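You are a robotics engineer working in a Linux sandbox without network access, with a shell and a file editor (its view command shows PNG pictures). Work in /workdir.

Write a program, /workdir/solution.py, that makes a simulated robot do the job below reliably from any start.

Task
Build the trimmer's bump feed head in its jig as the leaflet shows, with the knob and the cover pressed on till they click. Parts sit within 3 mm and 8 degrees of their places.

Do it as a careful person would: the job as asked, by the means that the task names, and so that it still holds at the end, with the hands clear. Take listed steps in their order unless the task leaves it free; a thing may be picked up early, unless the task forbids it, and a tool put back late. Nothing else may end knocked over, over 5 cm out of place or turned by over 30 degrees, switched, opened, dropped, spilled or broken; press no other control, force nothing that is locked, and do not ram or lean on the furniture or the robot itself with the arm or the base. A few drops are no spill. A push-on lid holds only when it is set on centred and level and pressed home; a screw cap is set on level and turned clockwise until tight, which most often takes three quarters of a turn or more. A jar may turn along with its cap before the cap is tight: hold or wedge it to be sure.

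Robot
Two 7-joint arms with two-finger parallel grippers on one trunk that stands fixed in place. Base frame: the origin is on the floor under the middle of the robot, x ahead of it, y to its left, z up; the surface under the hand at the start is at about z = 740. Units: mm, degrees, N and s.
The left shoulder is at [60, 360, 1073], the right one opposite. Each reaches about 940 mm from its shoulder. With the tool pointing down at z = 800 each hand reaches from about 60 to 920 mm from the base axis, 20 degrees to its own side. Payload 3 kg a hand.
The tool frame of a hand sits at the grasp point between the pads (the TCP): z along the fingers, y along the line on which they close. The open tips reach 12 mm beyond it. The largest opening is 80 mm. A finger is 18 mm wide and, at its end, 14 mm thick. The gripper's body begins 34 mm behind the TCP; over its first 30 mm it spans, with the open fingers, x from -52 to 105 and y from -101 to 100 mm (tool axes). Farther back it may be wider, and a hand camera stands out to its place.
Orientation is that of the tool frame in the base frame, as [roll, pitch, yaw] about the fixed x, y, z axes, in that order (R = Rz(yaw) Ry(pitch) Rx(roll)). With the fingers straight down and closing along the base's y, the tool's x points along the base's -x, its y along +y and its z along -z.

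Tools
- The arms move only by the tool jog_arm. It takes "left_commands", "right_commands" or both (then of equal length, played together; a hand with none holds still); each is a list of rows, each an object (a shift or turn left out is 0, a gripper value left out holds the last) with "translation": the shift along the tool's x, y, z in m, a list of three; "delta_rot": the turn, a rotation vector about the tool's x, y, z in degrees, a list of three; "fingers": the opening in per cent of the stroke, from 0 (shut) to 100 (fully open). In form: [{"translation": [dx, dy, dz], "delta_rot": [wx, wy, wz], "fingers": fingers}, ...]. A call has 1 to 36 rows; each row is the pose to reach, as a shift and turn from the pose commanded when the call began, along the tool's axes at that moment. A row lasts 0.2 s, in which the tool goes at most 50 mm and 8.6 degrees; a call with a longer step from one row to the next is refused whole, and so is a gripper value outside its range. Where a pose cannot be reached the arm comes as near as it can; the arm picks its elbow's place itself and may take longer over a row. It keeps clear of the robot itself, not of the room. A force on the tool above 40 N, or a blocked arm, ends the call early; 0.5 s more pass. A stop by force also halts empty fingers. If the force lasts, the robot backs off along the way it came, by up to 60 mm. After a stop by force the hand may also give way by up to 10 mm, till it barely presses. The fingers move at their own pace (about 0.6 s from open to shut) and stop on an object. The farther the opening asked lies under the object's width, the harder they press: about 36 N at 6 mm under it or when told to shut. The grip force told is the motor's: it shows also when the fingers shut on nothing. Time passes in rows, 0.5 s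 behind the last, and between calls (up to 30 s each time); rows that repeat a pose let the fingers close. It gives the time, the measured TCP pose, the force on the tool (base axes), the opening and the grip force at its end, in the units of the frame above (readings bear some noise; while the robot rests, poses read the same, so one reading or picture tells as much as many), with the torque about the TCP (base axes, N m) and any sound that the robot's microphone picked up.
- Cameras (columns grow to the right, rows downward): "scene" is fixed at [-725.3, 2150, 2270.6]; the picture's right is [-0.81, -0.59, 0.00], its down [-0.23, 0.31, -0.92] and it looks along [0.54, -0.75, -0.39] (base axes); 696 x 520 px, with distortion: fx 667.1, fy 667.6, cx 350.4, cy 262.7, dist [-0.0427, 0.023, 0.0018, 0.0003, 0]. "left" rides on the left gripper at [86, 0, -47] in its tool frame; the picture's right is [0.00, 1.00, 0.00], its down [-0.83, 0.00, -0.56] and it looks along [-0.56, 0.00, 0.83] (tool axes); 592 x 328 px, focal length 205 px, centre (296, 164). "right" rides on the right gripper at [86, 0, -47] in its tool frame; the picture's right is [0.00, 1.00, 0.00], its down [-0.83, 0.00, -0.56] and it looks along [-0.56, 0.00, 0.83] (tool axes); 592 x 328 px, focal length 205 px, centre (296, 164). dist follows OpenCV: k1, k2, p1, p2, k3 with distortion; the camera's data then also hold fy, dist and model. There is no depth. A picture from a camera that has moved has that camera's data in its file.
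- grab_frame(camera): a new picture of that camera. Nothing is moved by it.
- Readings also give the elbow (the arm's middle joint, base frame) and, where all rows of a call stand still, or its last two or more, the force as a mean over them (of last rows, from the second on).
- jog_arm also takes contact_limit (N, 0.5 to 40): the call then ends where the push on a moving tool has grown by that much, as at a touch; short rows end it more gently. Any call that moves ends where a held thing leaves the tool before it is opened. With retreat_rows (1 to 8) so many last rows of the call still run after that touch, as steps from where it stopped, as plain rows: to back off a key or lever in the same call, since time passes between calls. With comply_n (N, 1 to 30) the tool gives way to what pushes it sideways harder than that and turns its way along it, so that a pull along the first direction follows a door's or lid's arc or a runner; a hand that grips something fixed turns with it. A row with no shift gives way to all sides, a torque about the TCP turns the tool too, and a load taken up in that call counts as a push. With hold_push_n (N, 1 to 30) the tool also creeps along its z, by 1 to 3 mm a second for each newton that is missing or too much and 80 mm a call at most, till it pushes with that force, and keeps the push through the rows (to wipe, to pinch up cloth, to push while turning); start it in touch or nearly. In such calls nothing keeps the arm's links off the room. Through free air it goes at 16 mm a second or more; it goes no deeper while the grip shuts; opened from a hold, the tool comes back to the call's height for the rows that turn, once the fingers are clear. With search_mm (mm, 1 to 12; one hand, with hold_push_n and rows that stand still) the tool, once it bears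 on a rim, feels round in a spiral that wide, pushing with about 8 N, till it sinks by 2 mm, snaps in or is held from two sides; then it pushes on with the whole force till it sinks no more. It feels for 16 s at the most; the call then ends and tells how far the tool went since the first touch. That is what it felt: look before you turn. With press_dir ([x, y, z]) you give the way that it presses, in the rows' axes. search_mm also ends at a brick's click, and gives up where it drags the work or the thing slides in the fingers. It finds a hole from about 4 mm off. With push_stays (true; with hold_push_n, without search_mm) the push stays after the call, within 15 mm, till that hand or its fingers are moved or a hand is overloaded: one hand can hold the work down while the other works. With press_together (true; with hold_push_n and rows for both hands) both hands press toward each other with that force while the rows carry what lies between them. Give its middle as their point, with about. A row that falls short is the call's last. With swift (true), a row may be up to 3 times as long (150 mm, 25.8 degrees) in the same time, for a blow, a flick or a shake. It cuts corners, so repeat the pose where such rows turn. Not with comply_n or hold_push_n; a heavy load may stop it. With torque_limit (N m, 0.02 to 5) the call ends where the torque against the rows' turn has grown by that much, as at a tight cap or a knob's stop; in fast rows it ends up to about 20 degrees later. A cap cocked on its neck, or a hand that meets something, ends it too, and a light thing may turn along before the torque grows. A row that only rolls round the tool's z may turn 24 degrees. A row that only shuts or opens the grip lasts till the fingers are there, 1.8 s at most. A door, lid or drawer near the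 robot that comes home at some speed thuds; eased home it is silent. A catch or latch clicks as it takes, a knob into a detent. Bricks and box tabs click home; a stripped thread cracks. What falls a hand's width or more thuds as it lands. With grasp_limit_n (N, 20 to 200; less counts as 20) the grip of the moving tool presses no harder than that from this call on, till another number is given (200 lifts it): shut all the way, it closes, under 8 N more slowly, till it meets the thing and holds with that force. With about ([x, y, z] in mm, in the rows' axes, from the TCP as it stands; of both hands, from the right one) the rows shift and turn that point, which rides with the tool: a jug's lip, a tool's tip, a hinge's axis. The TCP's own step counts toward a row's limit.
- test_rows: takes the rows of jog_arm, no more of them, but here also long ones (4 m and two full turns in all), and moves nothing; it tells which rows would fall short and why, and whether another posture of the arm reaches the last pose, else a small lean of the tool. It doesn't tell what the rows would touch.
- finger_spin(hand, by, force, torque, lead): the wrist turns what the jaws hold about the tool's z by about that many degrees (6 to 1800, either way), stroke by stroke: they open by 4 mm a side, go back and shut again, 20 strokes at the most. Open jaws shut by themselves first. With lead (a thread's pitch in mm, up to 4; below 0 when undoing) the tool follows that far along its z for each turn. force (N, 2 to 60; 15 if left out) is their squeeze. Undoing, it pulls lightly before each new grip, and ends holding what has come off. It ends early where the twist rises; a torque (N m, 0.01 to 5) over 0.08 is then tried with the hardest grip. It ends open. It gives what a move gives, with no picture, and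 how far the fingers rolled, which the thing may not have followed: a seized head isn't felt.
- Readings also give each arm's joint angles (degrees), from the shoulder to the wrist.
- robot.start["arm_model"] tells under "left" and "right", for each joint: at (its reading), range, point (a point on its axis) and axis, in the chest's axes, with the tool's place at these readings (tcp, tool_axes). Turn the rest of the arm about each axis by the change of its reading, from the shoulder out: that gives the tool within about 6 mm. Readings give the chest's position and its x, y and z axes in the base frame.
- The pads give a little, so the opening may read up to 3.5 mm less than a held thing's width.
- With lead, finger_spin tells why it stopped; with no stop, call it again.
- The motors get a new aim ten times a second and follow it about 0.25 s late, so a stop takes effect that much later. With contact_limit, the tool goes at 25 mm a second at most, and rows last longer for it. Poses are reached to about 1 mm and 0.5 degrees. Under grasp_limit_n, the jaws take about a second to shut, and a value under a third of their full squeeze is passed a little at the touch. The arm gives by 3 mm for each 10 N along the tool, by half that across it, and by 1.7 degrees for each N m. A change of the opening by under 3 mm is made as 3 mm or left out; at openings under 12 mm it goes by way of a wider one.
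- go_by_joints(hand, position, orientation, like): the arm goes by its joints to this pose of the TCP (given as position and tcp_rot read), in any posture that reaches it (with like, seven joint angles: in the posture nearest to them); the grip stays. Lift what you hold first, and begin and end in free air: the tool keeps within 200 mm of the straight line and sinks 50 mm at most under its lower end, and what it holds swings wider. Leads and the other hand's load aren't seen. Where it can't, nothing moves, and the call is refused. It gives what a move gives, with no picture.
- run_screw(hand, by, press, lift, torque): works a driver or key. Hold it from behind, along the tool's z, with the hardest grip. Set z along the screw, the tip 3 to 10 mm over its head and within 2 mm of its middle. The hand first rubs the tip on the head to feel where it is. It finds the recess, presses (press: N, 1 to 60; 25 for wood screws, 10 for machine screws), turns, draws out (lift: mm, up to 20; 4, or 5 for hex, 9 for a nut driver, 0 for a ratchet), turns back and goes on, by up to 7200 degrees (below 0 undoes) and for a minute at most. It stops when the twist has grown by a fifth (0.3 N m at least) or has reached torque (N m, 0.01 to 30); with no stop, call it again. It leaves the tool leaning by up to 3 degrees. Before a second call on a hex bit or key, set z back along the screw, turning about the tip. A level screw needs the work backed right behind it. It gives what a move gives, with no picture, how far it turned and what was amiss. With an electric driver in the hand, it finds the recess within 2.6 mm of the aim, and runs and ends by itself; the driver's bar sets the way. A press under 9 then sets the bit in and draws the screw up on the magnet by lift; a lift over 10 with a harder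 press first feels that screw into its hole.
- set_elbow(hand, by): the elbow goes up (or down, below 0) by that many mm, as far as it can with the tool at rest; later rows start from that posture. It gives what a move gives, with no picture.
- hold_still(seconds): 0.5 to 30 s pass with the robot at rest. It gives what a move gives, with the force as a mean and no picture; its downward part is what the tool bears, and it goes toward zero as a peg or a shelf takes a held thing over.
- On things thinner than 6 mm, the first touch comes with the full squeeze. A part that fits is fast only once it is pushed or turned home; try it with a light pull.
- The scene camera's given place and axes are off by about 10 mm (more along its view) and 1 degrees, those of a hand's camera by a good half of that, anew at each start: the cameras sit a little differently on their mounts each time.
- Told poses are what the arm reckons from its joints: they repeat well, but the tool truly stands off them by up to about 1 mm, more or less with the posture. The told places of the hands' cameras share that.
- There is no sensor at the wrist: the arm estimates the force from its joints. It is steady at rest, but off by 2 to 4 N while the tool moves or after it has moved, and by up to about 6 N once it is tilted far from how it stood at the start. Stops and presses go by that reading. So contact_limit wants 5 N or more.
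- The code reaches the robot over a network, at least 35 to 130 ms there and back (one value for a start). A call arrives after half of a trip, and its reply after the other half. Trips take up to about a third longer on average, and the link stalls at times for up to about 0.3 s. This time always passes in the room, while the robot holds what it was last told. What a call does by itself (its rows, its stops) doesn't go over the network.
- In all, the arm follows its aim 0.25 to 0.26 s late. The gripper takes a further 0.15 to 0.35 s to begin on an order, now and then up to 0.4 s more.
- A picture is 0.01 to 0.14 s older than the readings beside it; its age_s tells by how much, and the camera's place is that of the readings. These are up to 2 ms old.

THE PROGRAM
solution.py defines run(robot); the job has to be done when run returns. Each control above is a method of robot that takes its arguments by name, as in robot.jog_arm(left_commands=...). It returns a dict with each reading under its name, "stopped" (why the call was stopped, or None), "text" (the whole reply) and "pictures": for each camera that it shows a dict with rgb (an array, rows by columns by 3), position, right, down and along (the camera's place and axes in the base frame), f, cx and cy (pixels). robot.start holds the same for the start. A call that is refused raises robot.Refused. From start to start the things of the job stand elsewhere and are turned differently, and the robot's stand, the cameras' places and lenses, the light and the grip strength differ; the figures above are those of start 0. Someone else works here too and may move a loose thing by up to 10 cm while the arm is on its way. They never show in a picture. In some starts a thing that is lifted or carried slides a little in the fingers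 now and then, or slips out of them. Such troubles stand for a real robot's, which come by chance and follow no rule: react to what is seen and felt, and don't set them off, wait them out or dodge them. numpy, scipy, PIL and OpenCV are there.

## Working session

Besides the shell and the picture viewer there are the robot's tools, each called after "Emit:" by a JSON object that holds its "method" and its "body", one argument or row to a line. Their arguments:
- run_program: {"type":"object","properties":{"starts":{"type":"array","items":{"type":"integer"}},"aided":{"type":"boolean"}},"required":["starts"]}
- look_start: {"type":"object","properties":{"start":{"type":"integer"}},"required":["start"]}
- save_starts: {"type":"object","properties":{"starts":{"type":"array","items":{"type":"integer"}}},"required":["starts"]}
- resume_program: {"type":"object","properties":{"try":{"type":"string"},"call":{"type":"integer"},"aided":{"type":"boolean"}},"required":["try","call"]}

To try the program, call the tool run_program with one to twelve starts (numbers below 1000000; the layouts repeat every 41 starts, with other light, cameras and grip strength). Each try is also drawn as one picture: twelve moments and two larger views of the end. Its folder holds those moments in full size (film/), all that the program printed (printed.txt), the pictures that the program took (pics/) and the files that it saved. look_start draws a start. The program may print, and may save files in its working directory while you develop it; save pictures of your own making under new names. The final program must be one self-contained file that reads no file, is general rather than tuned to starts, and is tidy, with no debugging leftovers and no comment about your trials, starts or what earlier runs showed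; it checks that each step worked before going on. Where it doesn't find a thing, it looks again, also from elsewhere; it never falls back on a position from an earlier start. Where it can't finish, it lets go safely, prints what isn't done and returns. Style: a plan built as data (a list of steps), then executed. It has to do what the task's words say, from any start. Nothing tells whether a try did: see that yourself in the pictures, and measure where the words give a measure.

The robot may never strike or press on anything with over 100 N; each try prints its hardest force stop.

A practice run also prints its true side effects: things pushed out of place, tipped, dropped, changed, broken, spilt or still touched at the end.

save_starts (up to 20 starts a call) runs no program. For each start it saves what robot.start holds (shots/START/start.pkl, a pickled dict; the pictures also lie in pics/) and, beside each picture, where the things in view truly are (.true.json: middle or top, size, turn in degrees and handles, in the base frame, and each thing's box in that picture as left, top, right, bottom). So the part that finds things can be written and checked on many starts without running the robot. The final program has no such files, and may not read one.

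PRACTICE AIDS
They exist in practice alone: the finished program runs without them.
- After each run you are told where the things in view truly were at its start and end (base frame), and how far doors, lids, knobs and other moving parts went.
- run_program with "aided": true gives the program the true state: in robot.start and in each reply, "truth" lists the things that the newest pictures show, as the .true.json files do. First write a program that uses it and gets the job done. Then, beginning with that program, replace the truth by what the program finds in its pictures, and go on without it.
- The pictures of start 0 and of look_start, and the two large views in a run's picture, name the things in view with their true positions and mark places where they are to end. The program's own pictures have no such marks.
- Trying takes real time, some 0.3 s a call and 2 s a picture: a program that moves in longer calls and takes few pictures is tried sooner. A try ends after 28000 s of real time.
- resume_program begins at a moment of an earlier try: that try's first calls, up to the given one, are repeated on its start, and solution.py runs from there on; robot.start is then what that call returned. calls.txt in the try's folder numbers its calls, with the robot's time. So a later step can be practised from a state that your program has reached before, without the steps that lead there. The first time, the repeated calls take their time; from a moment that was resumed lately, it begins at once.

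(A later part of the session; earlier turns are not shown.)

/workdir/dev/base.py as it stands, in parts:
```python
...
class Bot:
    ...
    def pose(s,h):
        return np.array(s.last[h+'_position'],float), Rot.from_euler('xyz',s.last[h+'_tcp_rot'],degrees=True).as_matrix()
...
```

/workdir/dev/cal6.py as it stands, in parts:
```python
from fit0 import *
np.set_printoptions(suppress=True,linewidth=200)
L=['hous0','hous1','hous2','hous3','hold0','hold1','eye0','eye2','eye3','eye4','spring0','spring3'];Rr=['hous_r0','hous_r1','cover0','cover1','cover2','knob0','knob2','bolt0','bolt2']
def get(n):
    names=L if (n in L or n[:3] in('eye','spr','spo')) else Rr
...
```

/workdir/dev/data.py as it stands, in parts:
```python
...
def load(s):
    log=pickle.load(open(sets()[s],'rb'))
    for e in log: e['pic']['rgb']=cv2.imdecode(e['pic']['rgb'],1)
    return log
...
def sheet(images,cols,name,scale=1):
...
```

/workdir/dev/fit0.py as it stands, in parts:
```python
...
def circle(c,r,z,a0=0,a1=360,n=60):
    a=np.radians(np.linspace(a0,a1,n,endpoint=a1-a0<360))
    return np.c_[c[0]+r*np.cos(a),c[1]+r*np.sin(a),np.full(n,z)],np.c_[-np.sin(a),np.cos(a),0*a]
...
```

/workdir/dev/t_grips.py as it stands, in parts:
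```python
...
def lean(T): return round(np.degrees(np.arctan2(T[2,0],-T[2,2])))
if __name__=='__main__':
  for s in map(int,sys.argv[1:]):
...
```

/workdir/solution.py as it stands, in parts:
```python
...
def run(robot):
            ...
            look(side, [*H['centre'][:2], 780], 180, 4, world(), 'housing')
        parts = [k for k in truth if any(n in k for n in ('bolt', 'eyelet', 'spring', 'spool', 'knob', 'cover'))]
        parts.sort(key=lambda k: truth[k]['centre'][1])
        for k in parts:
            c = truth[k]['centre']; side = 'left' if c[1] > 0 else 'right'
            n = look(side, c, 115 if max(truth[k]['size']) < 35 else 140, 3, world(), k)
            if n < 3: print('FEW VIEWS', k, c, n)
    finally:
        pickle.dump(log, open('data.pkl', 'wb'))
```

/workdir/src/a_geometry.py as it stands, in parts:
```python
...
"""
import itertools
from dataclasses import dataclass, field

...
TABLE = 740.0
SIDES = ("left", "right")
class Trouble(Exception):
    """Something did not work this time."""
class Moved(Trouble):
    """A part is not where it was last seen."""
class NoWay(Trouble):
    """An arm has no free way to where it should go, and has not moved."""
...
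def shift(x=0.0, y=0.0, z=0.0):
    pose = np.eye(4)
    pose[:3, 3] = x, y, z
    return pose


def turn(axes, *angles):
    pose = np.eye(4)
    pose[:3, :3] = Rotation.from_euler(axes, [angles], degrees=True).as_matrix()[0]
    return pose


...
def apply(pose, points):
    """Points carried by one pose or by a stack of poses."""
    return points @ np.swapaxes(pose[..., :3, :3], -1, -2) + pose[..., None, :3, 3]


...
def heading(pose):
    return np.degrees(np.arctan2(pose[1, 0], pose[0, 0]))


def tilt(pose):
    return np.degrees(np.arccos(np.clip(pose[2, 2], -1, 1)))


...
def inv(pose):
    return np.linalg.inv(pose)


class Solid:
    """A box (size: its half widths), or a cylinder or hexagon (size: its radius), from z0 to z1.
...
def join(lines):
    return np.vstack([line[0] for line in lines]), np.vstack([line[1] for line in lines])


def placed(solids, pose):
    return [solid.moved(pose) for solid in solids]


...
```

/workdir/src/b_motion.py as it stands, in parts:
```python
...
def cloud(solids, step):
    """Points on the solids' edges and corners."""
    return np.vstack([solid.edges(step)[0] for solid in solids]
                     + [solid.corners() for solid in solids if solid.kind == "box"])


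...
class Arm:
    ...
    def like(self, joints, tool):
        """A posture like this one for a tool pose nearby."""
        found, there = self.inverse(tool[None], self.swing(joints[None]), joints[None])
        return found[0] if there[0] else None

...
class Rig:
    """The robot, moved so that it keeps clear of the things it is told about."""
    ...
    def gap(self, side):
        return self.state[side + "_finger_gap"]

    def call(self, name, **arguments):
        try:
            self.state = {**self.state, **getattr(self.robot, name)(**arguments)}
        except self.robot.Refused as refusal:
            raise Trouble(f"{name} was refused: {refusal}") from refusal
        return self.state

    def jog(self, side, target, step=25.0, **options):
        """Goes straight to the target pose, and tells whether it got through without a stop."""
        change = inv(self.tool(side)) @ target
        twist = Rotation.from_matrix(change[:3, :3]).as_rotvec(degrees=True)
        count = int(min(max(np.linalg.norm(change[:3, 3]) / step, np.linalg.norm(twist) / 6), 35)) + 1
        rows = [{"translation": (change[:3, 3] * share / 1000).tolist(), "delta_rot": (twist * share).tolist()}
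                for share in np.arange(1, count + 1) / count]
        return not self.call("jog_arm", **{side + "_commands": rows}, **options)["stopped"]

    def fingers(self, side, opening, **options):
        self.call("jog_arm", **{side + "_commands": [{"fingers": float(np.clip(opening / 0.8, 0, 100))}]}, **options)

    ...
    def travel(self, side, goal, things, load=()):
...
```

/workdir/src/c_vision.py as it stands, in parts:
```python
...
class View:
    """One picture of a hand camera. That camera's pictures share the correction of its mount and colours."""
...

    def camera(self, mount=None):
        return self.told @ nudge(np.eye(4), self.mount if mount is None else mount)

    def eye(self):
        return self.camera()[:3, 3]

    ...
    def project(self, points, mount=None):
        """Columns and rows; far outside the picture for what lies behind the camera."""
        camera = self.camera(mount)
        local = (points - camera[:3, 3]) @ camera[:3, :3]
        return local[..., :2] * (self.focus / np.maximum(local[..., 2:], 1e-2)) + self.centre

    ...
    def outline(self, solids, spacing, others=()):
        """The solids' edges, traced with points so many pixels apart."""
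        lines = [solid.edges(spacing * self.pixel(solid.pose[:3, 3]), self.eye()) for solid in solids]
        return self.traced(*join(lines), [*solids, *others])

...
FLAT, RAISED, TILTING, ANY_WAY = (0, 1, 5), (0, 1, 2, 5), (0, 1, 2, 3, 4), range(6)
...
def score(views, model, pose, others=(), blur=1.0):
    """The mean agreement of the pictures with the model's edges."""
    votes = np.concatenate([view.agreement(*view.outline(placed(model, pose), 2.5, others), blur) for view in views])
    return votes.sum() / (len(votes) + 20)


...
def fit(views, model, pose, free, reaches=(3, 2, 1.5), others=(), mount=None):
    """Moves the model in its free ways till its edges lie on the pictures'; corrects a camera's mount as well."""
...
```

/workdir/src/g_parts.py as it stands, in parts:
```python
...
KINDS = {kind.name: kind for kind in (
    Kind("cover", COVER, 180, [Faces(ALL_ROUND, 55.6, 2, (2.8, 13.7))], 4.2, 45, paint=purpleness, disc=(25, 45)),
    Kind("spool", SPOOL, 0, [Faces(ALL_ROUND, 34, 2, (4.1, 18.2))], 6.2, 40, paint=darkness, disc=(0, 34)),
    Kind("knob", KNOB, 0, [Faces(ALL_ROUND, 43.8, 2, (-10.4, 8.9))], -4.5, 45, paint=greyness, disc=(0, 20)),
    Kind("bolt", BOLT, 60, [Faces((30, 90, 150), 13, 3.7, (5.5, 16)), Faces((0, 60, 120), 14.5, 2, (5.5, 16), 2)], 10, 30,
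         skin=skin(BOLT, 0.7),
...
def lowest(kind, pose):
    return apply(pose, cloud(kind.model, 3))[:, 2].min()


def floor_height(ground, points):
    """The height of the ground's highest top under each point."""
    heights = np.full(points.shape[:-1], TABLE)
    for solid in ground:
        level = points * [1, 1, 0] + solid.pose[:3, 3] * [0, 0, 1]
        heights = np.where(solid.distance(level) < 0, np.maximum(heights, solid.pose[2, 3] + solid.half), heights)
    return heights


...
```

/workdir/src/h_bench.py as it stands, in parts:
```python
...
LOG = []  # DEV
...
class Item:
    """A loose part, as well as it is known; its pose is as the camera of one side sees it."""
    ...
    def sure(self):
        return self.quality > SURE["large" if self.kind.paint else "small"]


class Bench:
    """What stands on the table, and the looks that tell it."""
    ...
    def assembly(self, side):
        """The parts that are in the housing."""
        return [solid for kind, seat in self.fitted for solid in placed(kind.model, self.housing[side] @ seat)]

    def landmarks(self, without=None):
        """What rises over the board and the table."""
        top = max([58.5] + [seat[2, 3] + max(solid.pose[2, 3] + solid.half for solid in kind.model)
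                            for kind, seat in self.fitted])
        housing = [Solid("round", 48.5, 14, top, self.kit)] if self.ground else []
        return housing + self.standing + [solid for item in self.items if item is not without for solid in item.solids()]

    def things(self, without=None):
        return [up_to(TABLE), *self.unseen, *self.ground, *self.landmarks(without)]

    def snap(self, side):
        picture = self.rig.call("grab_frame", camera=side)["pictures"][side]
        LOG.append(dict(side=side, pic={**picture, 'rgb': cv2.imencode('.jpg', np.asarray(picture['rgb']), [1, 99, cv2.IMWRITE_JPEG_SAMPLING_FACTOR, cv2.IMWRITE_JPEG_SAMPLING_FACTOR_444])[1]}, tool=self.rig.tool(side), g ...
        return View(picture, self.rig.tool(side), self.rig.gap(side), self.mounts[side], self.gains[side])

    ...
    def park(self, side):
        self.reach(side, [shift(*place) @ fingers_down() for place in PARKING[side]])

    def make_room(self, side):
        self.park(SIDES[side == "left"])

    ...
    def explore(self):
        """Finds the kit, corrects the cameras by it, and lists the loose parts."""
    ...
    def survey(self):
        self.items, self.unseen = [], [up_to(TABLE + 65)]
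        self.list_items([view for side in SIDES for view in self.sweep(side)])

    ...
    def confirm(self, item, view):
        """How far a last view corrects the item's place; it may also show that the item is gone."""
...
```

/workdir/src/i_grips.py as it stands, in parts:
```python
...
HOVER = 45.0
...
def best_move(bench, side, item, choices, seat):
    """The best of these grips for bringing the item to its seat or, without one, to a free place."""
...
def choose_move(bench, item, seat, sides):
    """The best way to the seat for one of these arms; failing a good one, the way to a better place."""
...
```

```bash
cd /workdir/src; python3 - <<'E'
s=open('c_vision.py').read()
s=s.replace('''    def camera(self, mount=None):''','''    def from_hand(self):
        """The same picture with the tool's frame for the base frame."""
        view = copy.copy(self)
        view.told, view.fingers, view.tool = inv(self.tool) @ self.told, placed(self.fingers, inv(self.tool)), np.eye(4)
        return view

    def camera(self, mount=None):''')
open('c_vision.py','w').write(s)
s=open('a_geometry.py').read()
s=s.replace("import itertools\n","import copy\nimport itertools\n")
open('a_geometry.py','w').write(s)
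s=open('h_bench.py').read()
s=s.replace('''    def landmarks(self, without=None):
        """What rises over the board and the table."""
        top = max([58.5] + [seat[2, 3] + max(solid.pose[2, 3] + solid.half for solid in kind.model)
                            for kind, seat in self.fitted])
        housing = [Solid("round", 48.5, 14, top, self.kit)] if self.ground else []
''','''    def top(self):
        """The height of the housing, with what is in it, over the table."""
        return max([58.5] + [highest(kind, seat) for kind, seat in self.fitted])

    def landmarks(self, without=None):
        """What rises over the board and the table."""
        housing = [Solid("round", 48.5, 14, self.top(), self.kit)] if self.ground else []
''')
open('h_bench.py','w').write(s)
s=open('g_parts.py').read()
s=s.replace('''def floor_height(''','''def highest(kind, pose):
    return apply(pose, cloud(kind.model, 3))[:, 2].max()


def floor_height(''')
open('g_parts.py','w').write(s)
s=open('b_motion.py').read()
s=s.replace('''            raise Trouble(f"{name} was refused: {refusal}") from refusal
''','''            raise Trouble(f"{name} was refused: {refusal}") from refusal
        if 'heard' in self.state['text']: print('      HEARD', name, [l for l in self.state['text'].splitlines() if 'heard' in l])  # DEV
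        if self.state['stopped'] and 'as much as was asked' not in self.state['stopped']: print('      STOPPED', name, self.state['stopped'][:200])  # DEV
        self.count = getattr(self, 'count', 0) + 1  # DEV
''')
open('b_motion.py','w').write(s)
E
cat > j_job.py <<'E'
from i_grips import *  # DEV


# ---------------------------------------------------------------- the job

@dataclass
class Step:
    """Fitting one part."""

    words: str
    kind: Kind
    seat: np.ndarray  # the part's place in the housing's frame
    entry: float  # how far over its seat it may first meet something
    aids: tuple = ("feel",)  # what is tried in turn while it does not go in: feeling round, or a shift and turn
    click: bool = False
    spread: float = 0  # the fingers' opening as they press on it


ALONG_SLOT = tuple(shift(x) for x in (1.2, -1.2, 2.4, -2.4, 0))
ROUND_RIM = tuple(turn("z", yaw) for yaw in (1.5, -1.5, 3, -3, 0))
PLAN = [
    Step("put the bolt into its socket", KINDS["bolt"], shift(z=31), 26),
    Step("put an eyelet into the left slot", KINDS["eyelet"], shift(0, 44.2, 49), 19, ALONG_SLOT),
    Step("put an eyelet into the right slot", KINDS["eyelet"], shift(0, -44.2, 49), 19, ALONG_SLOT),
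    Step("put the spring over the boss", KINDS["spring"], shift(z=43), 17),
    Step("put the spool in", KINDS["spool"], shift(z=51.5), 26),
    Step("press the knob on", KINDS["knob"], shift(z=68.7), 16, click=True),
    Step("press the cover on", KINDS["cover"], shift(z=57.3), 24, ("feel", *ROUND_RIM), click=True, spread=44),
]
ATTEMPTS = 8
TOUCH, PRESS = 8, 32  # N
HOME = 1.8  # how far off its height a part counts as seated


class Builder:
    """Works through the steps with one part in one hand at a time."""

    def __init__(self, robot):
        self.rig = Rig(robot)
        self.bench = Bench(self.rig)
        self.side = self.item = self.move = self.hold = None  # the hand at work, and what it holds and how

    def log(self, *words):  # DEV
        print(f"[{self.rig.count} t{self.rig.state['t']:.0f}]", *words)  # DEV

    def true(self, kind, pose):  # DEV
        c = [t for t in self.rig.state.get('truth') or [] if kind in t['name']]  # DEV
        t = min(c, key=lambda t: np.linalg.norm(t['centre'] - pose[:3, 3])) if c else None  # DEV
        return t and f"TRUE-est {(t['centre'] - pose[:3, 3]).round(1)} yaw {t['yaw']} tilt {t['tilt']} (est yaw {heading(pose):.1f} tilt {tilt(pose):.1f})"  # DEV

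    def tool(self):
        return self.rig.tool(self.side)

    def go(self, tool, like, load=()):
        """Takes the hand to a pose near that of a known posture."""
        joints = self.rig.arms[self.side].like(like, tool)
        if joints is None:
            raise NoWay(f"the {self.side} arm does not reach")
        self.rig.travel(self.side, joints, self.bench.things(), load)

    def slide(self, target, step=25.0):
        if not self.rig.jog(self.side, target, step):
            raise Trouble(f"the {self.side} hand met something")

    def rise(self, by):
        self.slide(shift(z=by) @ self.tool(), 12)

    def lower(self, target, force=TOUCH):
        """Goes gently towards the target till it touches, and tells how far over the target it ends."""
        self.rig.jog(self.side, target, 2.5, contact_limit=force)
        return self.tool()[2, 3] - target[2, 3]

    def check_hold(self):
        least, most = self.move.grip.widths
        if not least - 4 < self.rig.gap(self.side) < most + 2:
            self.log('gap', self.rig.gap(self.side))  # DEV
            self.hold = None
            raise Moved(f"the {self.item.kind.name} is not in the fingers")

    def find(self, kind):
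        """A part of this kind, seen from close by."""
        bench = self.bench
        for _ in range(3):
            tried = []
            while True:
                items = [item for item in bench.items if item not in tried
                         and (item.kind is kind or kind.skin and item.kind.skin and not (item.side and item.sure()))]
                if not items:
                    break
                item = max(items, key=lambda item: (item.kind is kind, item is self.item, not item.sure() or item.kind is kind,
                                                    -tilt(item.pose) % 180 < 45 or tilt(item.pose) < 45, item.quality))
                found = self.inspect(item, item.side or SIDES[int(item.pose[1, 3] < bench.kit[1, 3] / 2)])
                if found and found.kind is kind:
                    return found
                if item.sure() and not found:
                    break
                tried.append(found)
            self.log('survey')  # DEV
            bench.survey()
        raise Trouble(f"no {kind.name} is to be found")

    def inspect(self, item, side):
        try:
            return self.bench.inspect(item, side)
        except NoWay:
            return self.bench.inspect(item, SIDES[side == "left"])

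    def prepare(self, step):
        """Finds the part for the step and chooses how to take it, with the arm whose camera has seen it."""
        item = self.find(step.kind)
        move = choose_move(self.bench, item, step.seat, sorted(SIDES, key=lambda side: side != item.side))
        if move.side and move.side != item.side:
            item = self.bench.inspect(item, move.side)
            if not item or item.kind is not step.kind:
                raise Moved(f"the {step.kind.name} is no longer where it was")
            move = choose_move(self.bench, item, step.seat, [move.side])
        if not move.side:
            raise Trouble(f"no grip is found for the {step.kind.name}")
        self.side, self.item, self.move = move.side, item, move
        self.log('prepared', item.kind.name, move.side, 'fit' if move.fitting else 'stage', round(move.cost, 1), 'tool', Rotation.from_matrix(move.grip.tool[:3, :3]).as_euler('xyz', degrees=True).round(), self.true(item.kind.name, item.pose))  # DEV

    def take(self):
        item, grip = self.item, self.move.grip
        self.bench.make_room(self.side)
        self.rig.fingers(self.side, grip.opening)
        self.go(grip.tool @ shift(z=-HOVER), self.move.joints[0])
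        self.bench.tag = 'confirm ' + item.kind.name  # DEV
        tool = shift(*self.bench.confirm(item, self.bench.snap(self.side))) @ grip.tool
        self.log('confirmed', (tool - grip.tool)[:3, 3].round(1))  # DEV
        self.slide(tool @ shift(z=-28))
        if self.lower(tool) > 2 and self.lower(tool, TOUCH + 2) > 2:
            raise Trouble(f"the fingers met something on their way to the {item.kind.name}")
        self.rig.fingers(self.side, 0, grasp_limit_n=item.kind.squeeze)
        self.log('gripped', self.rig.gap(self.side), 'off', (inv(tool) @ self.tool())[:3, 3].round(1), self.true(item.kind.name, tool @ grip.hold))  # DEV
        self.check_hold()
        self.hold = shift(*(inv(self.tool()) @ tool)[:3, 3] * [1, 0, 1]) @ grip.hold
        self.bench.items.remove(item)
        self.rise(42)
        self.check_hold()

    def carry(self, goal, like, height):
        """Brings the part over its goal, with its foot at this height."""
        above = shift(z=height - lowest(self.item.kind, goal)) @ goal @ inv(self.hold)
        self.go(above, like, placed(self.item.kind.model, self.hold))
        self.check_hold()

    def let_go(self):
        self.rig.fingers(self.side, self.move.grip.opening)
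        self.hold = None
        self.slide(self.tool() @ shift(z=-HOVER), 10)

    def put_down(self, goal, like):
        """Sets the part down at a free place."""
        grip, kind = self.move.grip, self.item.kind
        self.carry(goal, like, lowest(kind, goal) + 40)
        tool = goal @ inv(self.hold)
        self.slide(shift(z=14) @ tool)
        over = self.lower(shift(z=-2.5) @ tool, 6)
        if over > 5:
            over = self.lower(shift(z=-2.5) @ tool, TOUCH)
        self.log('put down', round(over - 2.5, 1), self.true(kind.name, goal))  # DEV
        self.item = Item(kind, goal @ inv(grip.slant) @ grip.rest, 1, self.side, stood=True)
        self.bench.items.append(self.item)
        self.let_go()
        self.log('let go', self.true(kind.name, self.item.pose))  # DEV

    def aim(self):
        """Measures the housing, and a large part in the fingers, afresh; gives the part's goal."""
        bench, kind, housing = self.bench, self.item.kind, self.bench.housing[self.side]
        bench.tag = 'aim ' + kind.name  # DEV
        view, goal = bench.snap(self.side), inv(housing) @ self.move.goal
        LOG[-1].update(hold=self.hold, housing=housing, goal=goal)  # DEV
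        if kind.paint:
            hold = fit([view.from_hand()], kind.model, self.hold, (0, 2, 4, 5), (8, 6, 4, 2, 1.5))
            self.log('in hand', (hold - self.hold)[:3, 3].round(1), Rotation.from_matrix((hold @ inv(self.hold))[:3, :3]).as_rotvec(degrees=True).round(1), round(score([view.from_hand()], kind.model, hold), 2))  # DEV
            self.hold = hold
        others = placed(kind.model, view.tool @ self.hold) + bench.assembly(self.side)
        housing = fit([view], HOUSING, housing, FLAT, (5, 3, 2, 1.5), others)
        self.log('housing', (housing - bench.housing[self.side])[:3, 3].round(1), round(heading(housing @ inv(bench.housing[self.side])), 1), round(score([view], HOUSING, housing, others), 2), self.true('housing', housing @ shift(z=42.5)))  # DEV
        if score([view], HOUSING, housing, others) < 0.15:
            raise Trouble("the housing is not where it was")
        return housing @ goal

    def guide_in(self, step, goal):
        """Lowers the part towards its seat, with the step's aids where it sticks; tells how far over it it ends."""
        def sink(pose):
            over = self.lower(shift(z=-3) @ pose @ inv(self.hold)) - 3
            self.log('   sunk', round(over, 1), 'off', (inv(pose) @ self.tool() @ self.hold)[:2, 3].round(1), self.true(step.kind.name, self.tool() @ self.hold), self.rig.state[self.side + '_force'])  # DEV
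            return over

        over = sink(goal)
        for aid in step.aids:
            if over < HOME + 5 * step.click:
                break
            if isinstance(aid, str):
                self.rig.call("jog_arm", **{self.side + "_commands": [{}] * 3}, hold_push_n=10, search_mm=4,
                              press_dir=(-self.tool()[2, :3]).tolist())
                goal = shift(*((self.tool() @ self.hold - goal)[:2, 3])) @ goal
                self.log('   felt', self.rig.state['text'].splitlines()[-1][:200])  # DEV
                over = sink(goal)
            elif over > step.entry - 7:
                self.rise(4)
                self.slide(shift(z=over + 3) @ goal @ aid @ inv(self.hold))
                over = sink(goal @ aid)
        self.check_hold()
        return over

    def heard_click(self):
        return any(word in line for line in self.rig.state["text"].splitlines() if "heard" in line
                   for word in ("snap", "click"))

    def press(self, step, goal):
        """Presses on the part with the fingertips, and tells how far over its seat it then is."""
        tool = goal @ inv(self.move.grip.hold)
        edge = tool[:3, :3] @ [9 * np.clip(-12 * tool[2, 0], -1, 1), 0, 12]
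        tool[:3, 3] = [*goal[:2, 3], highest(step.kind, goal)] - edge
        self.rig.fingers(self.side, step.spread)
        self.slide(shift(z=16) @ tool)
        over = self.lower(shift(z=-5) @ tool, PRESS if step.click else TOUCH) - 5
        self.log('pressed', round(over, 1), self.true(step.kind.name, goal))  # DEV
        return over

    def fit_in(self, step):
        self.carry(self.move.goal, self.move.joints[1], TABLE + self.bench.top() + 20)
        goal = self.aim()
        self.slide(shift(z=step.entry + 9) @ goal @ inv(self.hold), 12)
        over = self.guide_in(step, goal)
        if over > step.entry - 6:
            raise Trouble(f"the {step.kind.name} does not go in")
        clicked = False
        if step.click:
            over = self.lower(shift(z=-over - 3) @ self.tool(), PRESS) - 3
            clicked = self.heard_click()
            self.log('pushed', round(over, 1), clicked)  # DEV
        self.let_go()
        self.bench.fitted.append((step.kind, inv(self.bench.housing[self.side]) @ goal))
        over = self.press(step, goal)
        clicked |= self.heard_click()
        self.rise(HOVER)
        if abs(over) > HOME or step.click and not clicked:
            self.log('NOT HOME')  # DEV

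    def recover(self):
        """Gets the hand out into free air, and a part that it holds down on a free place."""
        if self.side and self.tool()[2, 3] < TABLE + 110:
            if self.hold is None:
                self.rig.jog(self.side, self.tool() @ shift(z=-HOVER), 10)
            else:
                self.rig.jog(self.side, shift(z=HOVER) @ self.tool(), 10)
        if self.hold is not None:
            grip = self.move.grip
            grip.tool, grip.hold = self.tool(), self.hold
            move = best_move(self.bench, self.side, self.item, [grip], None)
            if not move.side:
                raise Trouble(f"there is no place to put the {self.item.kind.name} down")
            self.put_down(move.goal, move.joints[1])

    def do(self, step):
        for _ in range(ATTEMPTS):
            try:
                self.prepare(step)
                self.take()
                if self.move.fitting:
                    return self.fit_in(step)
                self.put_down(self.move.goal, self.move.joints[1])
            except Trouble as trouble:
                print(f"{step.words}: {trouble}")
                self.recover()
                if isinstance(trouble, Moved):
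                    self.bench.survey()
        raise Trouble("it did not work in any attempt")


def run(robot):
    builder, steps = Builder(robot), list(PLAN)
    try:
        builder.bench.explore()
        while steps:
            builder.log('=====', steps[0].words)  # DEV
            builder.do(steps[0])
            steps.pop(0)
    except Trouble as trouble:
        print(f"Stopped: {trouble}. Not done: {'; '.join(step.words for step in steps)}.")
    except Exception: import traceback; print(traceback.format_exc())  # DEV
    import pickle; pickle.dump(LOG, open('data.pkl', 'wb'))  # DEV
    for side in SIDES:
        builder.bench.park(side)
    builder.log('end')  # DEV
E
cd ..; cat > dev/build.py <<'E'
import sys,glob,re
dev='dev' in sys.argv[1:]
def keep(l): return '# DEV' not in l or dev and not re.match(r'from [a-z]_\w+ import',l)
text='\n\n'.join(''.join(l for l in open(n) if keep(l)).strip('\n')+'\n' for n in sorted(glob.glob('/workdir/src/[a-z]_*.py')))
text=re.sub(r'\n{4,}','\n\n\n',text); text=re.sub(r'\n{3,}(?=    )','\n\n',text)
if dev: text=text.replace('\nTABLE = ','\nnp.set_printoptions(suppress=True,linewidth=200)\nTABLE = ',1)
open('/workdir/solution.py','w').write(text)
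compile(text,'s','exec'); print(len(text.splitlines()),'lines')
E
sed -i 's/raise Trouble(f"the {side} camera can.t get a close look")/raise NoWay(f"the {side} camera can'"'"'t get a close look")/' src/h_bench.py; grep -n "close look" src/h_bench.py; python3 dev/build.py dev
```

```text
233:            raise NoWay(f"the {side} camera can't get a close look")
1728 lines
```

Emit:
{"method": "run_program", "body": {
  "starts": [0,26],
  "aided": true
}}

```text
start 0: the program ran to its end; ended at 12 s after 7 calls; force stops 0; side effects: none; picture: runs/019_start0/film.png
truly, at the start (base frame, mm): arbor bolt middle [630.0, -133.0, 770.0], turned -96.0 degrees; line eyelet middle [747.0, -113.0, 763.0], turned 8.0 degrees; line eyelet middle [583.0, 160.0, 749.0], turned -136.0 degrees; bump spring middle [606.0, 242.0, 752.0], turned -147.0 degrees; wound line spool middle [576.0, 13.0, 758.0], turned 118.0 degrees; bump knob middle [632.0, -232.0, 767.0], turned -151.0 degrees; trimmer head cover middle [745.0, -200.0, 769.0], turned -90.0 degrees; trimmer head housing middle [695.0, -20.0, 776.0], turned -90.0 degrees; trimmer head kit board middle [715.0, -20.0, 758.0], turned -90.0 degrees; orange t-shirt middle [684.0, -422.0, 777.0], its own corners (two of the hem, then the upper outer ends) [[613.0, -421.0, 741.0], [683.0, -408.0, 742.0], [736.0, -511.0, 741.0], [635.0, -347.0, 742.0]], the middle of its top edge [773.0, -433.0, 745.0], 18% lying open
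truly, at the end (base frame, mm): arbor bolt middle [630.0, -133.0, 770.0], turned -96.0 degrees; line eyelet middle [747.0, -113.0, 763.0], turned 8.0 degrees; line eyelet middle [583.0, 160.0, 749.0], turned -136.0 degrees; bump spring middle [606.0, 242.0, 752.0], turned -147.0 degrees; wound line spool middle [576.0, 13.0, 758.0], turned 118.0 degrees; bump knob middle [632.0, -232.0, 767.0], turned -151.0 degrees; trimmer head cover middle [745.0, -200.0, 769.0], turned -90.0 degrees; orange t-shirt middle [684.0, -422.0, 777.0], its own corners (two of the hem, then the upper outer ends) [[613.0, -421.0, 741.0], [683.0, -408.0, 742.0], [736.0, -511.0, 741.0], [635.0, -347.0, 742.0]], the middle of its top edge [773.0, -433.0, 745.0], 18% lying open
Stopped: the right arm has no free way. Not done: put the bolt into its socket; put an eyelet into the left slot; put an eyelet into the right slot; put the spring over the boss; put the spool in; press the knob on; press the cover on.
[7 t12] end

start 26: the program ran to its end; ended at 1664 s after 1038 calls; force stops 0; side effects: head cover is still touched; picture: runs/019_start26/film.png
truly, at the start (base frame, mm): arbor bolt middle [626.0, 106.0, 770.0], turned -63.0 degrees; line eyelet middle [752.0, -48.0, 763.0], turned 88.0 degrees; line eyelet middle [576.0, 113.0, 749.0], turned -146.0 degrees; bump spring middle [752.0, 162.0, 767.0], turned 101.0 degrees; wound line spool middle [568.0, 207.0, 758.0], turned 33.0 degrees; bump knob middle [573.0, -67.0, 753.0], turned 13.0 degrees; trimmer head cover middle [745.0, -150.0, 769.0], turned -90.0 degrees; orange t-shirt middle [684.0, -372.0, 777.0], its own corners (two of the hem, then the upper outer ends) [[613.0, -371.0, 741.0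], [683.0, -358.0, 742.0], [736.0, -461.0, 741.0], [635.0, -298.0, 742.0]], the middle of its top edge [773.0, -383.0, 745.0], 18% lying open; trimmer head housing middle [695.0, 30.0, 776.0], turned -90.0 degrees; trimmer head kit board middle [715.0, 30.0, 758.0], turned -90.0 degrees
truly, at the end (base frame, mm): line eyelet middle [695.0, 73.0, 789.0], turned -90.0 degrees; line eyelet middle [695.0, -14.0, 789.0], turned -90.0 degrees; wound line spool middle [695.0, 30.0, 792.0], turned -89.0 degrees; bump knob middle [694.0, 30.0, 810.0], turned 13.0 degrees; trimmer head cover middle [620.0, -340.0, 1092.0], turned -101.0 degrees; orange t-shirt middle [684.0, -372.0, 777.0], its own corners (two of the hem, then the upper outer ends) [[613.0, -371.0, 741.0], [683.0, -358.0, 742.0], [736.0, -461.0, 741.0], [635.0, -298.0, 742.0]], the middle of its top edge [773.0, -383.0, 745.0], 18% lying open
red cover right fit 1.7 tool [-180.   -0. -168.] TRUE-est [-0.2  0.1 -0.5] yaw -90.0 tilt 0 (est yaw 177.1 tilt 0.1)
   confirm 0.48
[253 t446] confirmed [ 0. -0. -0.]
[256 t452] gripped 50.4 off [-0.1 -0.6 -0.8] TRUE-est [-0.2 -0.8  0.5] yaw -90.0 tilt 0 (est yaw 177.1 tilt 0.1)
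[256 t452] gap 50.4
press the cover on: the cover is not in the fingers
   peak 0.21 [671. -61. 756.]
   made out cover 0.04 [664.7 -66.4 757.3] 12 106
[291 t504] survey
   peak 0.22 [656. -58. 774.]
   made out cover 0.09 [646.9 -48.2 758.2] 23 45
[325 t552] survey
   peak 0.27 [707. -64. 756.]
   made out cover 0.08 [707.9 -74.1 749.3] 18 87
[358 t603] survey
press the cover on: no cover is to be found
[397 t663] survey
   peak 0.2 [668. -61. 762.]
   peak 0.2 [791.   5. 792.]
   made out cover 0.11 [660.4 -67.9 747.3] 9 83
   made out cover 0.05 [784.1  14.3 790.6] 22 17
[430 t714] survey
   peak 0.21 [ 698. -118.  792.]
   made out cover 0.04 [ 691.8 -113.2  798.6] 23 145
[469 t775] survey
   peak 0.21 [ 698. -142.  786.]
   peak 0.2 [ 752. -136.  780.]
   made out cover 0.04 [ 705.9 -151.9  783.1] 17 24
   made out cover 0.06 [ 749.5 -130.2  786.8] 20 46
press the cover on: no cover is to be found
[505 t827] survey
[539 t888] survey
   peak 0.22 [746. -61. 786.]
   made out cover 0.04 [755.1 -71.1 770.2] 20 24
[576 t942] survey
   peak 0.31 [686. -67. 762.]
   made out cover 0.01 [682.2 -71.7 770.5] 24 64
press the cover on: no cover is to be found
[613 t1001] survey
   peak 0.23 [683. -64. 786.]
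   made out cover 0.08 [673.8 -61.2 786.4] 20 100
[647 t1059] survey
[684 t1116] survey
   peak 0.24 [680. -76. 768.]
   made out cover 0.04 [685.9 -65.6 777.3] 23 147
press the cover on: no cover is to be found
[717 t1164] survey
   peak 0.26 [695. -85. 792.]
   made out cover 0.04 [690.5 -91.8 776.9] 20 4
[753 t1216] survey
[789 t1267] survey
press the cover on: no cover is to be found
[826 t1328] survey
   peak 0.21 [686. -64. 762.]
   made out cover 0.04 [677.7 -73.9 742.2] 22 19
[858 t1375] survey
[893 t1435] survey
press the cover on: no cover is to be found
[929 t1486] survey
   peak 0.28 [710. -64. 762.]
   made out cover 0.02 [719.  -74.5 761.9] 19 80
[966 t1545] survey
   peak 0.25 [722. -94. 792.]
   made out cover 0.04 [712.  -83.7 784.6] 23 46
[1000 t1602] survey
   peak 0.2 [674. -64. 792.]
   made out cover 0.05 [681.1 -68.8 797.3] 19 104
press the cover on: no cover is to be found
Stopped: it did not work in any attempt. Not done: press the cover on.
[1038 t1664] end
```

```bash
cd /workdir; head -150 runs/019_start26/printed.txt | cut -c1-220; cat runs/019_start0/calls.txt | cut -c1-250
```

```text
kit 1.2 0.41
leaflet 0.4
calibrated right [ 2.8 -3.2 12.9  0.1 -0.3  0.1] [695.4  29.7 740.1] -0.0 0.56
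calibrated left [-2.3  2.1 16.2  0.2  0.  -0.1] [694.9  29.2 740.1] 0.0 0.51
leaflet 0.58
   peak 0.61 [ 746. -151.  774.]
   made out cover 0.58 [ 745.4 -150.6  769.4] 0 180
   peak 0.79 [569. 206. 762.]
   peak 0.32 [578. -64. 756.]
   made out spool 0.56 [567.8 206.2 758.3] 0 0
   peak 0.75 [572. -67. 762.]
   peak 0.42 [752. 161. 768.]
   made out knob 0.57 [572.9 -67.5 753.5] 1 0
   peak 0.75 [627. 105. 786.]
   peak 0.68 [577. 111. 758.]
   peak 0.68 [753. -49. 770.]
   peak 0.6 [753. 155. 758.]
   peak 0.25 [ 927. -325.  746.]
   peak 0.24 [945. 285. 746.]
   peak 0.23 [763. 177. 758.]
   made out bolt 0.8 [626.1 105.3 769.4] 0 27 [0.8  0.37 0.47 0.46 0.38 0.35 0.4 ] 4
   made out eyelet 0.81 [575.9 112.1 748.8] 0 124 [0.35 0.58 0.81 0.78 0.61 0.38 0.49] 4
   made out eyelet 0.86 [752.5 -48.6 762.8] 0 -1 [0.62 0.65 0.86 0.83 0.65 0.41 0.47] 4
   made out spring 0.83 [751.6 162.2 768. ] 0 10 [0.46 0.47 0.43 0.45 0.56 0.83 0.65] 4
[70 t100] ===== put the bolt into its socket
   made out bolt 0.86 [626.1 105.3 769.8] 0 26 [0.86 0.29 0.4  0.38 0.32 0.37 0.38] 3
   move left 0 1.9
[78 t140] prepared bolt left fit 1.9 tool [-180.    0. -154.] TRUE-est [-0.1  0.7 -0.1] yaw -63.0 tilt 0 (est yaw 25.7 tilt 0.0)
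   confirm 1.0 0.79
[81 t148] confirmed [0. 0. 0.]
[84 t154] gripped 12.2 off [-0.7 -0.2  0.5] TRUE-est [-0.1  0.7 -0.1] yaw -64.0 tilt 1 (est yaw 25.7 tilt 0.0)
[88 t158] housing [-0.3  0.5  0. ] -0.0 0.52 TRUE-est [ 0.4  0.4 -6.6] yaw -90.0 tilt 0 (est yaw 0.0 tilt 0.0)
[90 t163]    sunk 0.3 off [-0.1 -0.7] TRUE-est [-0.2  0.8 -0.4] yaw -30.0 tilt 1 (est yaw 60.2 tilt 0.1) [-0.1, -0.9, 6.8]
[95 t171] pressed 0.5 TRUE-est [ 0.4  0.4 -0.1] yaw -30.0 tilt 0 (est yaw 60.0 tilt 0.0)
[96 t173] ===== put an eyelet into the left slot
   made out eyelet 0.87 [752.5 -48.2 763.3] 0 -1 [0.87 0.83 0.62 0.37 0.49] 3
   move right 0 2.1
[108 t192] prepared eyelet right fit 2.1 tool [-180.    0.  179.] TRUE-est [-0.5  0.2 -0.1] yaw 88.0 tilt 0 (est yaw -1.2 tilt 0.0)
   confirm 1.0 0.8
[112 t203] confirmed [0. 0. 0.]
[115 t209] gripped 7.7 off [ 0.1 -0.1  0.7] TRUE-est [-0.5  0.2 -0.1] yaw 88.0 tilt 0 (est yaw -1.2 tilt 0.0)
[120 t217] housing [ 0.1 -0.1  0. ] 0.1 0.51 TRUE-est [-0.5  0.4 -6.6] yaw -90.0 tilt 0 (est yaw 0.1 tilt 0.0)
[122 t220]    sunk 16.2 off [ 0.3 -0.6] TRUE-est [ 0.8  0.6 -0.3] yaw -90.0 tilt 0 (est yaw -179.9 tilt 0.1) [-0.2, 0.3, 2.9]
[125 t224]    sunk 0.3 off [-0.7 -0.7] TRUE-est [ 1.  -0.5 -0.4] yaw -90.0 tilt 0 (est yaw -179.9 tilt 0.4) [-0.6, 1.0, 3.8]
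[130 t232] pressed -0.0 TRUE-est [ 0.5  0.2 -0.1] yaw -91.0 tilt 0 (est yaw -179.9 tilt 0.0)
[131 t233] ===== put an eyelet into the right slot
   made out eyelet 0.75 [575.9 112.1 748.8] 0 124 [0.75 0.72 0.6  0.38 0.49] 3
   move left 0 1.6
[141 t249] prepared eyelet left fit 1.6 tool [180.   0. 124.] TRUE-est [0.1 0.9 0. ] yaw -146.0 tilt 0 (est yaw 124.5 tilt 0.0)
   confirm 1.0 0.79
[145 t259] confirmed [0. 0. 0.]
[148 t265] gripped 7.7 off [ 0.9 -0.9  0.6] TRUE-est [-0.9 -0.1  0. ] yaw -146.0 tilt 0 (est yaw 124.5 tilt 0.0)
[152 t270] housing [0.1 0.5 0. ] -0.9 0.52 TRUE-est [-0.   0.4 -6.6] yaw -91.0 tilt 0 (est yaw -0.9 tilt 0.0)
[154 t275]    sunk 0.1 off [-1.  0.] TRUE-est [-0.4 -0.4 -0.2] yaw -91.0 tilt 0 (est yaw 179.1 tilt 0.1) [2.0, 1.0, 2.6]
[159 t282] pressed 0.3 TRUE-est [-0.4  0.5 -0.1] yaw -91.0 tilt 0 (est yaw 179.1 tilt 0.0)
[160 t284] ===== put the spring over the boss
   made out spring 0.95 [752.4 161.4 767.7] 0 -4 [0.95 0.65] 3
   move left 0 0.9
[166 t290] prepared spring left fit 0.9 tool [-180.    0.   71.] TRUE-est [-0.4  0.6 -0.1] yaw 101.0 tilt 0 (est yaw -4.2 tilt 0.0)
   confirm 1.0 0.94
[169 t295] confirmed [ 0.  -0.2  0. ]
[172 t301] gripped 24.1 off [ 0.3 -0.2  0.7] TRUE-est [-0.4  0.9 -0.1] yaw 101.0 tilt 0 (est yaw -4.2 tilt 0.0)
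[177 t309] housing [0.  0.1 0. ] -1.2 0.53 TRUE-est [ 0.   0.7 -6.6] yaw -91.0 tilt 0 (est yaw -1.1 tilt 0.0)
[179 t314]    sunk 9.7 off [-0.3  0.7] TRUE-est [-1.  -0.6  0.2] yaw -95.0 tilt 6 (est yaw 159.0 tilt 0.1) [0.7, -0.7, -0.1]
      STOPPED jog_arm stopped in row 3 (left hand): it sank and bears again, or is held from two sides; the commanded pose is now the measured one
[180 t322]    felt stopped in row 3 (left hand): it sank and bears again, or is held from two sides; the commanded pose is now the measured one
[181 t323]    sunk -2.4 off [0.1 0. ] TRUE-est [-2.3 -1.6  3.3] yaw -96.0 tilt 0 (est yaw 158.9 tilt 0.2) [0.9, -0.3, 1.2]
[186 t331] pressed 1.1 TRUE-est [ 0.   0.7 -0.1] yaw -96.0 tilt 0 (est yaw 158.9 tilt 0.0)
[187 t332] ===== put the spool in
   made out spool 0.55 [567.9 206.3 758.1] 0 0
   move left 0 1.0
[193 t339] prepared spool left fit 1.0 tool [-180.   -0.  -15.] TRUE-est [ 0.1  0.7 -0.1] yaw 33.0 tilt 0 (est yaw 0.0 tilt 0.2)
   confirm 0.61
[197 t348] confirmed [-0.  -0.1 -0. ]
[200 t353] gripped 32.9 off [-0.6  0.4  0.4] TRUE-est [ 0.2 -0.2  0.9] yaw 33.0 tilt 0 (est yaw 0.0 tilt 0.2)
[205 t363] in hand [0.5 0.  1. ] [-0.  -1.9 -1.5] 0.29
[205 t363] housing [-0.4  0.4  0. ] 0.0 0.46 TRUE-est [ 0.4  0.5 -6.6] yaw -90.0 tilt 0 (est yaw 0.1 tilt 0.0)
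[207 t367]    sunk 18.7 off [-0.5 -0.2] TRUE-est [ 0.3 -0.1  0.8] yaw -88.0 tilt 1 (est yaw -119.7 tilt 0.2) [0.1, -0.8, 0.2]
      STOPPED jog_arm stopped in row 3 (left hand): it sank and bears again, or is held from two sides; the commanded pose is now the measured one
[208 t375]    felt stopped in row 3 (left hand): it sank and bears again, or is held from two sides; the commanded pose is now the measured one
[209 t376]    sunk -0.7 off [-0.6 -0.3] TRUE-est [0.2 0.4 1.1] yaw -88.0 tilt 1 (est yaw -120.1 tilt 0.1) [-2.6, 0.3, 4.2]
[214 t384] pressed 1.0 TRUE-est [ 2.4 -0.5  0.4] yaw -89.0 tilt 0 (est yaw -119.9 tilt 0.0)
[215 t385] ===== press the knob on
   made out knob 0.61 [573.4 -67.1 753. ] 0 0
   move right 0 1.0
[225 t399] prepared knob right fit 1.0 tool [ 180.    0. -150.] TRUE-est [-0.4  0.1 -0. ] yaw 13.0 tilt 0 (est yaw -0.0 tilt 0.4)
   confirm 0.53
[228 t404] confirmed [ 0.  -0.   0.1]
[231 t410] gripped 42.7 off [-0.1 -0.  -0.1] TRUE-est [-0.4  0.2  0.9] yaw 13.0 tilt 0 (est yaw -0.0 tilt 0.4)
[235 t415] in hand [-0.8  0.   0.1] [-0.  -0.1 -0.5] 0.33
[235 t415] housing [ 0.1 -0.   0. ] 0.1 0.46 TRUE-est [-0.5  0.3 -6.6] yaw -90.0 tilt 0 (est yaw 0.1 tilt 0.0)
[237 t419]    sunk 0.2 off [0.1 0.6] TRUE-est [-0.7 -0.3  1. ] yaw 12.0 tilt 0 (est yaw 0.3 tilt 0.3) [-1.1, -0.9, 5.3]
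[238 t420] pushed 0.1 False
[243 t428] pressed 1.8 TRUE-est [-0.5  0.3  1.2] yaw 13.0 tilt 0 (est yaw 0.1 tilt 0.0)
[244 t429] NOT HOME
[244 t429] ===== press the cover on
   made out cover 0.56 [ 745.2 -150.1  769.5] 0 177
   move right 0 1.7
[250 t438] prepared cover right fit 1.7 tool [-180.   -0. -168.] TRUE-est [-0.2  0.1 -0.5] yaw -90.0 tilt 0 (est yaw 177.1 tilt 0.1)
   confirm 0.48
[253 t446] confirmed [ 0. -0. -0.]
[256 t452] gripped 50.4 off [-0.1 -0.6 -0.8] TRUE-est [-0.2 -0.8  0.5] yaw -90.0 tilt 0 (est yaw 177.1 tilt 0.1)
[256 t452] gap 50.4
press the cover on: the cover is not in the fingers
   peak 0.21 [671. -61. 756.]
   made out cover 0.04 [664.7 -66.4 757.3] 12 106
[291 t504] survey
   peak 0.22 [656. -58. 774.]
   made out cover 0.09 [646.9 -48.2 758.2] 23 45
[325 t552] survey
   peak 0.27 [707. -64. 756.]
   made out cover 0.08 [707.9 -74.1 749.3] 18 87
[358 t603] survey
press the cover on: no cover is to be found
[397 t663] survey
   peak 0.2 [668. -61. 762.]
   peak 0.2 [791.   5. 792.]
   made out cover 0.11 [660.4 -67.9 747.3] 9 83
   made out cover 0.05 [784.1  14.3 790.6] 22 17
[430 t714] survey
   peak 0.21 [ 698. -118.  792.]
   made out cover 0.04 [ 691.8 -113.2  798.6] 23 145
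[469 t775] survey
   peak 0.21 [ 698. -142.  786.]
   peak 0.2 [ 752. -136.  780.]
   made out cover 0.04 [ 705.9 -151.9  783.1] 17 24
   made out cover 0.06 [ 749.5 -130.2  786.8] 20 46
press the cover on: no cover is to be found
[505 t827] survey
[539 t888] survey
   peak 0.22 [746. -61. 786.]
   made out cover 0.04 [755.1 -71.1 770.2] 20 24
[576 t942] survey
   peak 0.31 [686. -67. 762.]
   made out cover 0.01 [682.2 -71.7 770.5] 24 64
press the cover on: no cover is to be found
[613 t1001] survey
   peak 0.23 [683. -64. 786.]
   made out cover 0.08 [673.8 -61.2 786.4] 20 100
[647 t1059] survey
[684 t1116] survey
   peak 0.24 [680. -76. 768.]
   made out cover 0.04 [685.9 -65.6 777.3] 23 147
press the cover on: no cover is to be found
[717 t1164] survey
   peak 0.26 [695. -85. 792.]
   made out cover 0.04 [690.5 -91.8 776.9] 20 4
[753 t1216] survey
[789 t1267] survey
press the cover on: no cover is to be found
1 1.2 s jog_arm
2 2.1 s jog_arm
3 4.6 s go_by_joints
4 6.5 s go_by_joints
5 8.3 s go_by_joints
6 10.4 s go_by_joints
7 12.1 s go_by_joints
```

```bash
cd /workdir/dev; cat > show.py <<'E'
from data import *
from j_job import *
def run_log(name):
    f=sorted(glob.glob(f'/workdir/runs/*{name}/data.pkl'))[-1]; log=pickle.load(open(f,'rb'))
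    for e in log:
        e['pic']['rgb']=cv2.imdecode(e['pic']['rgb'],1); e['view']=View(e['pic'],e['tool'],e['gap'],e['mount'],e['gains'][e['side']])
    return log
def dots(v,sets,zoom=2):
    im=cv2.resize(np.clip(v.rgb,0,255).astype(np.uint8),None,fx=zoom,fy=zoom,interpolation=cv2.INTER_CUBIC)
    for solids,others,col in sets:
        for u in v.project(v.outline(solids,4,others)[0]):
            q=(u+.5)*zoom-.5; cv2.circle(im,(int(q[0]*4),int(q[1]*4)),4,col,-1,cv2.LINE_AA,2)
    return im
if __name__=='__main__':
    log=run_log(sys.argv[1]); ims=[]
    for e in log:
        if any(e['tag'].startswith(t) for t in sys.argv[2].split(',')):
            v=e['view']; sets=[]
            if 'hold' in e and len(sys.argv)>3:
                k=KINDS[e['tag'].split()[1]]; part=placed(k.model,e['tool']@e['hold']); sets=[(part,[],(255,0,0)),(placed(HOUSING,e['housing']),part,(0,255,0))]
            im=dots(v,sets)[:,300:900].copy(); cv2.putText(im,e['tag'],(5,20),0,.7,(255,255,0),2); ims.append(im)
    sheet(ims[:6],3,'show')
E
python3 show.py 019_start26 "aim eyelet,aim spool,aim knob,confirm cover,aim bolt" x
```

```text
(no output)
```

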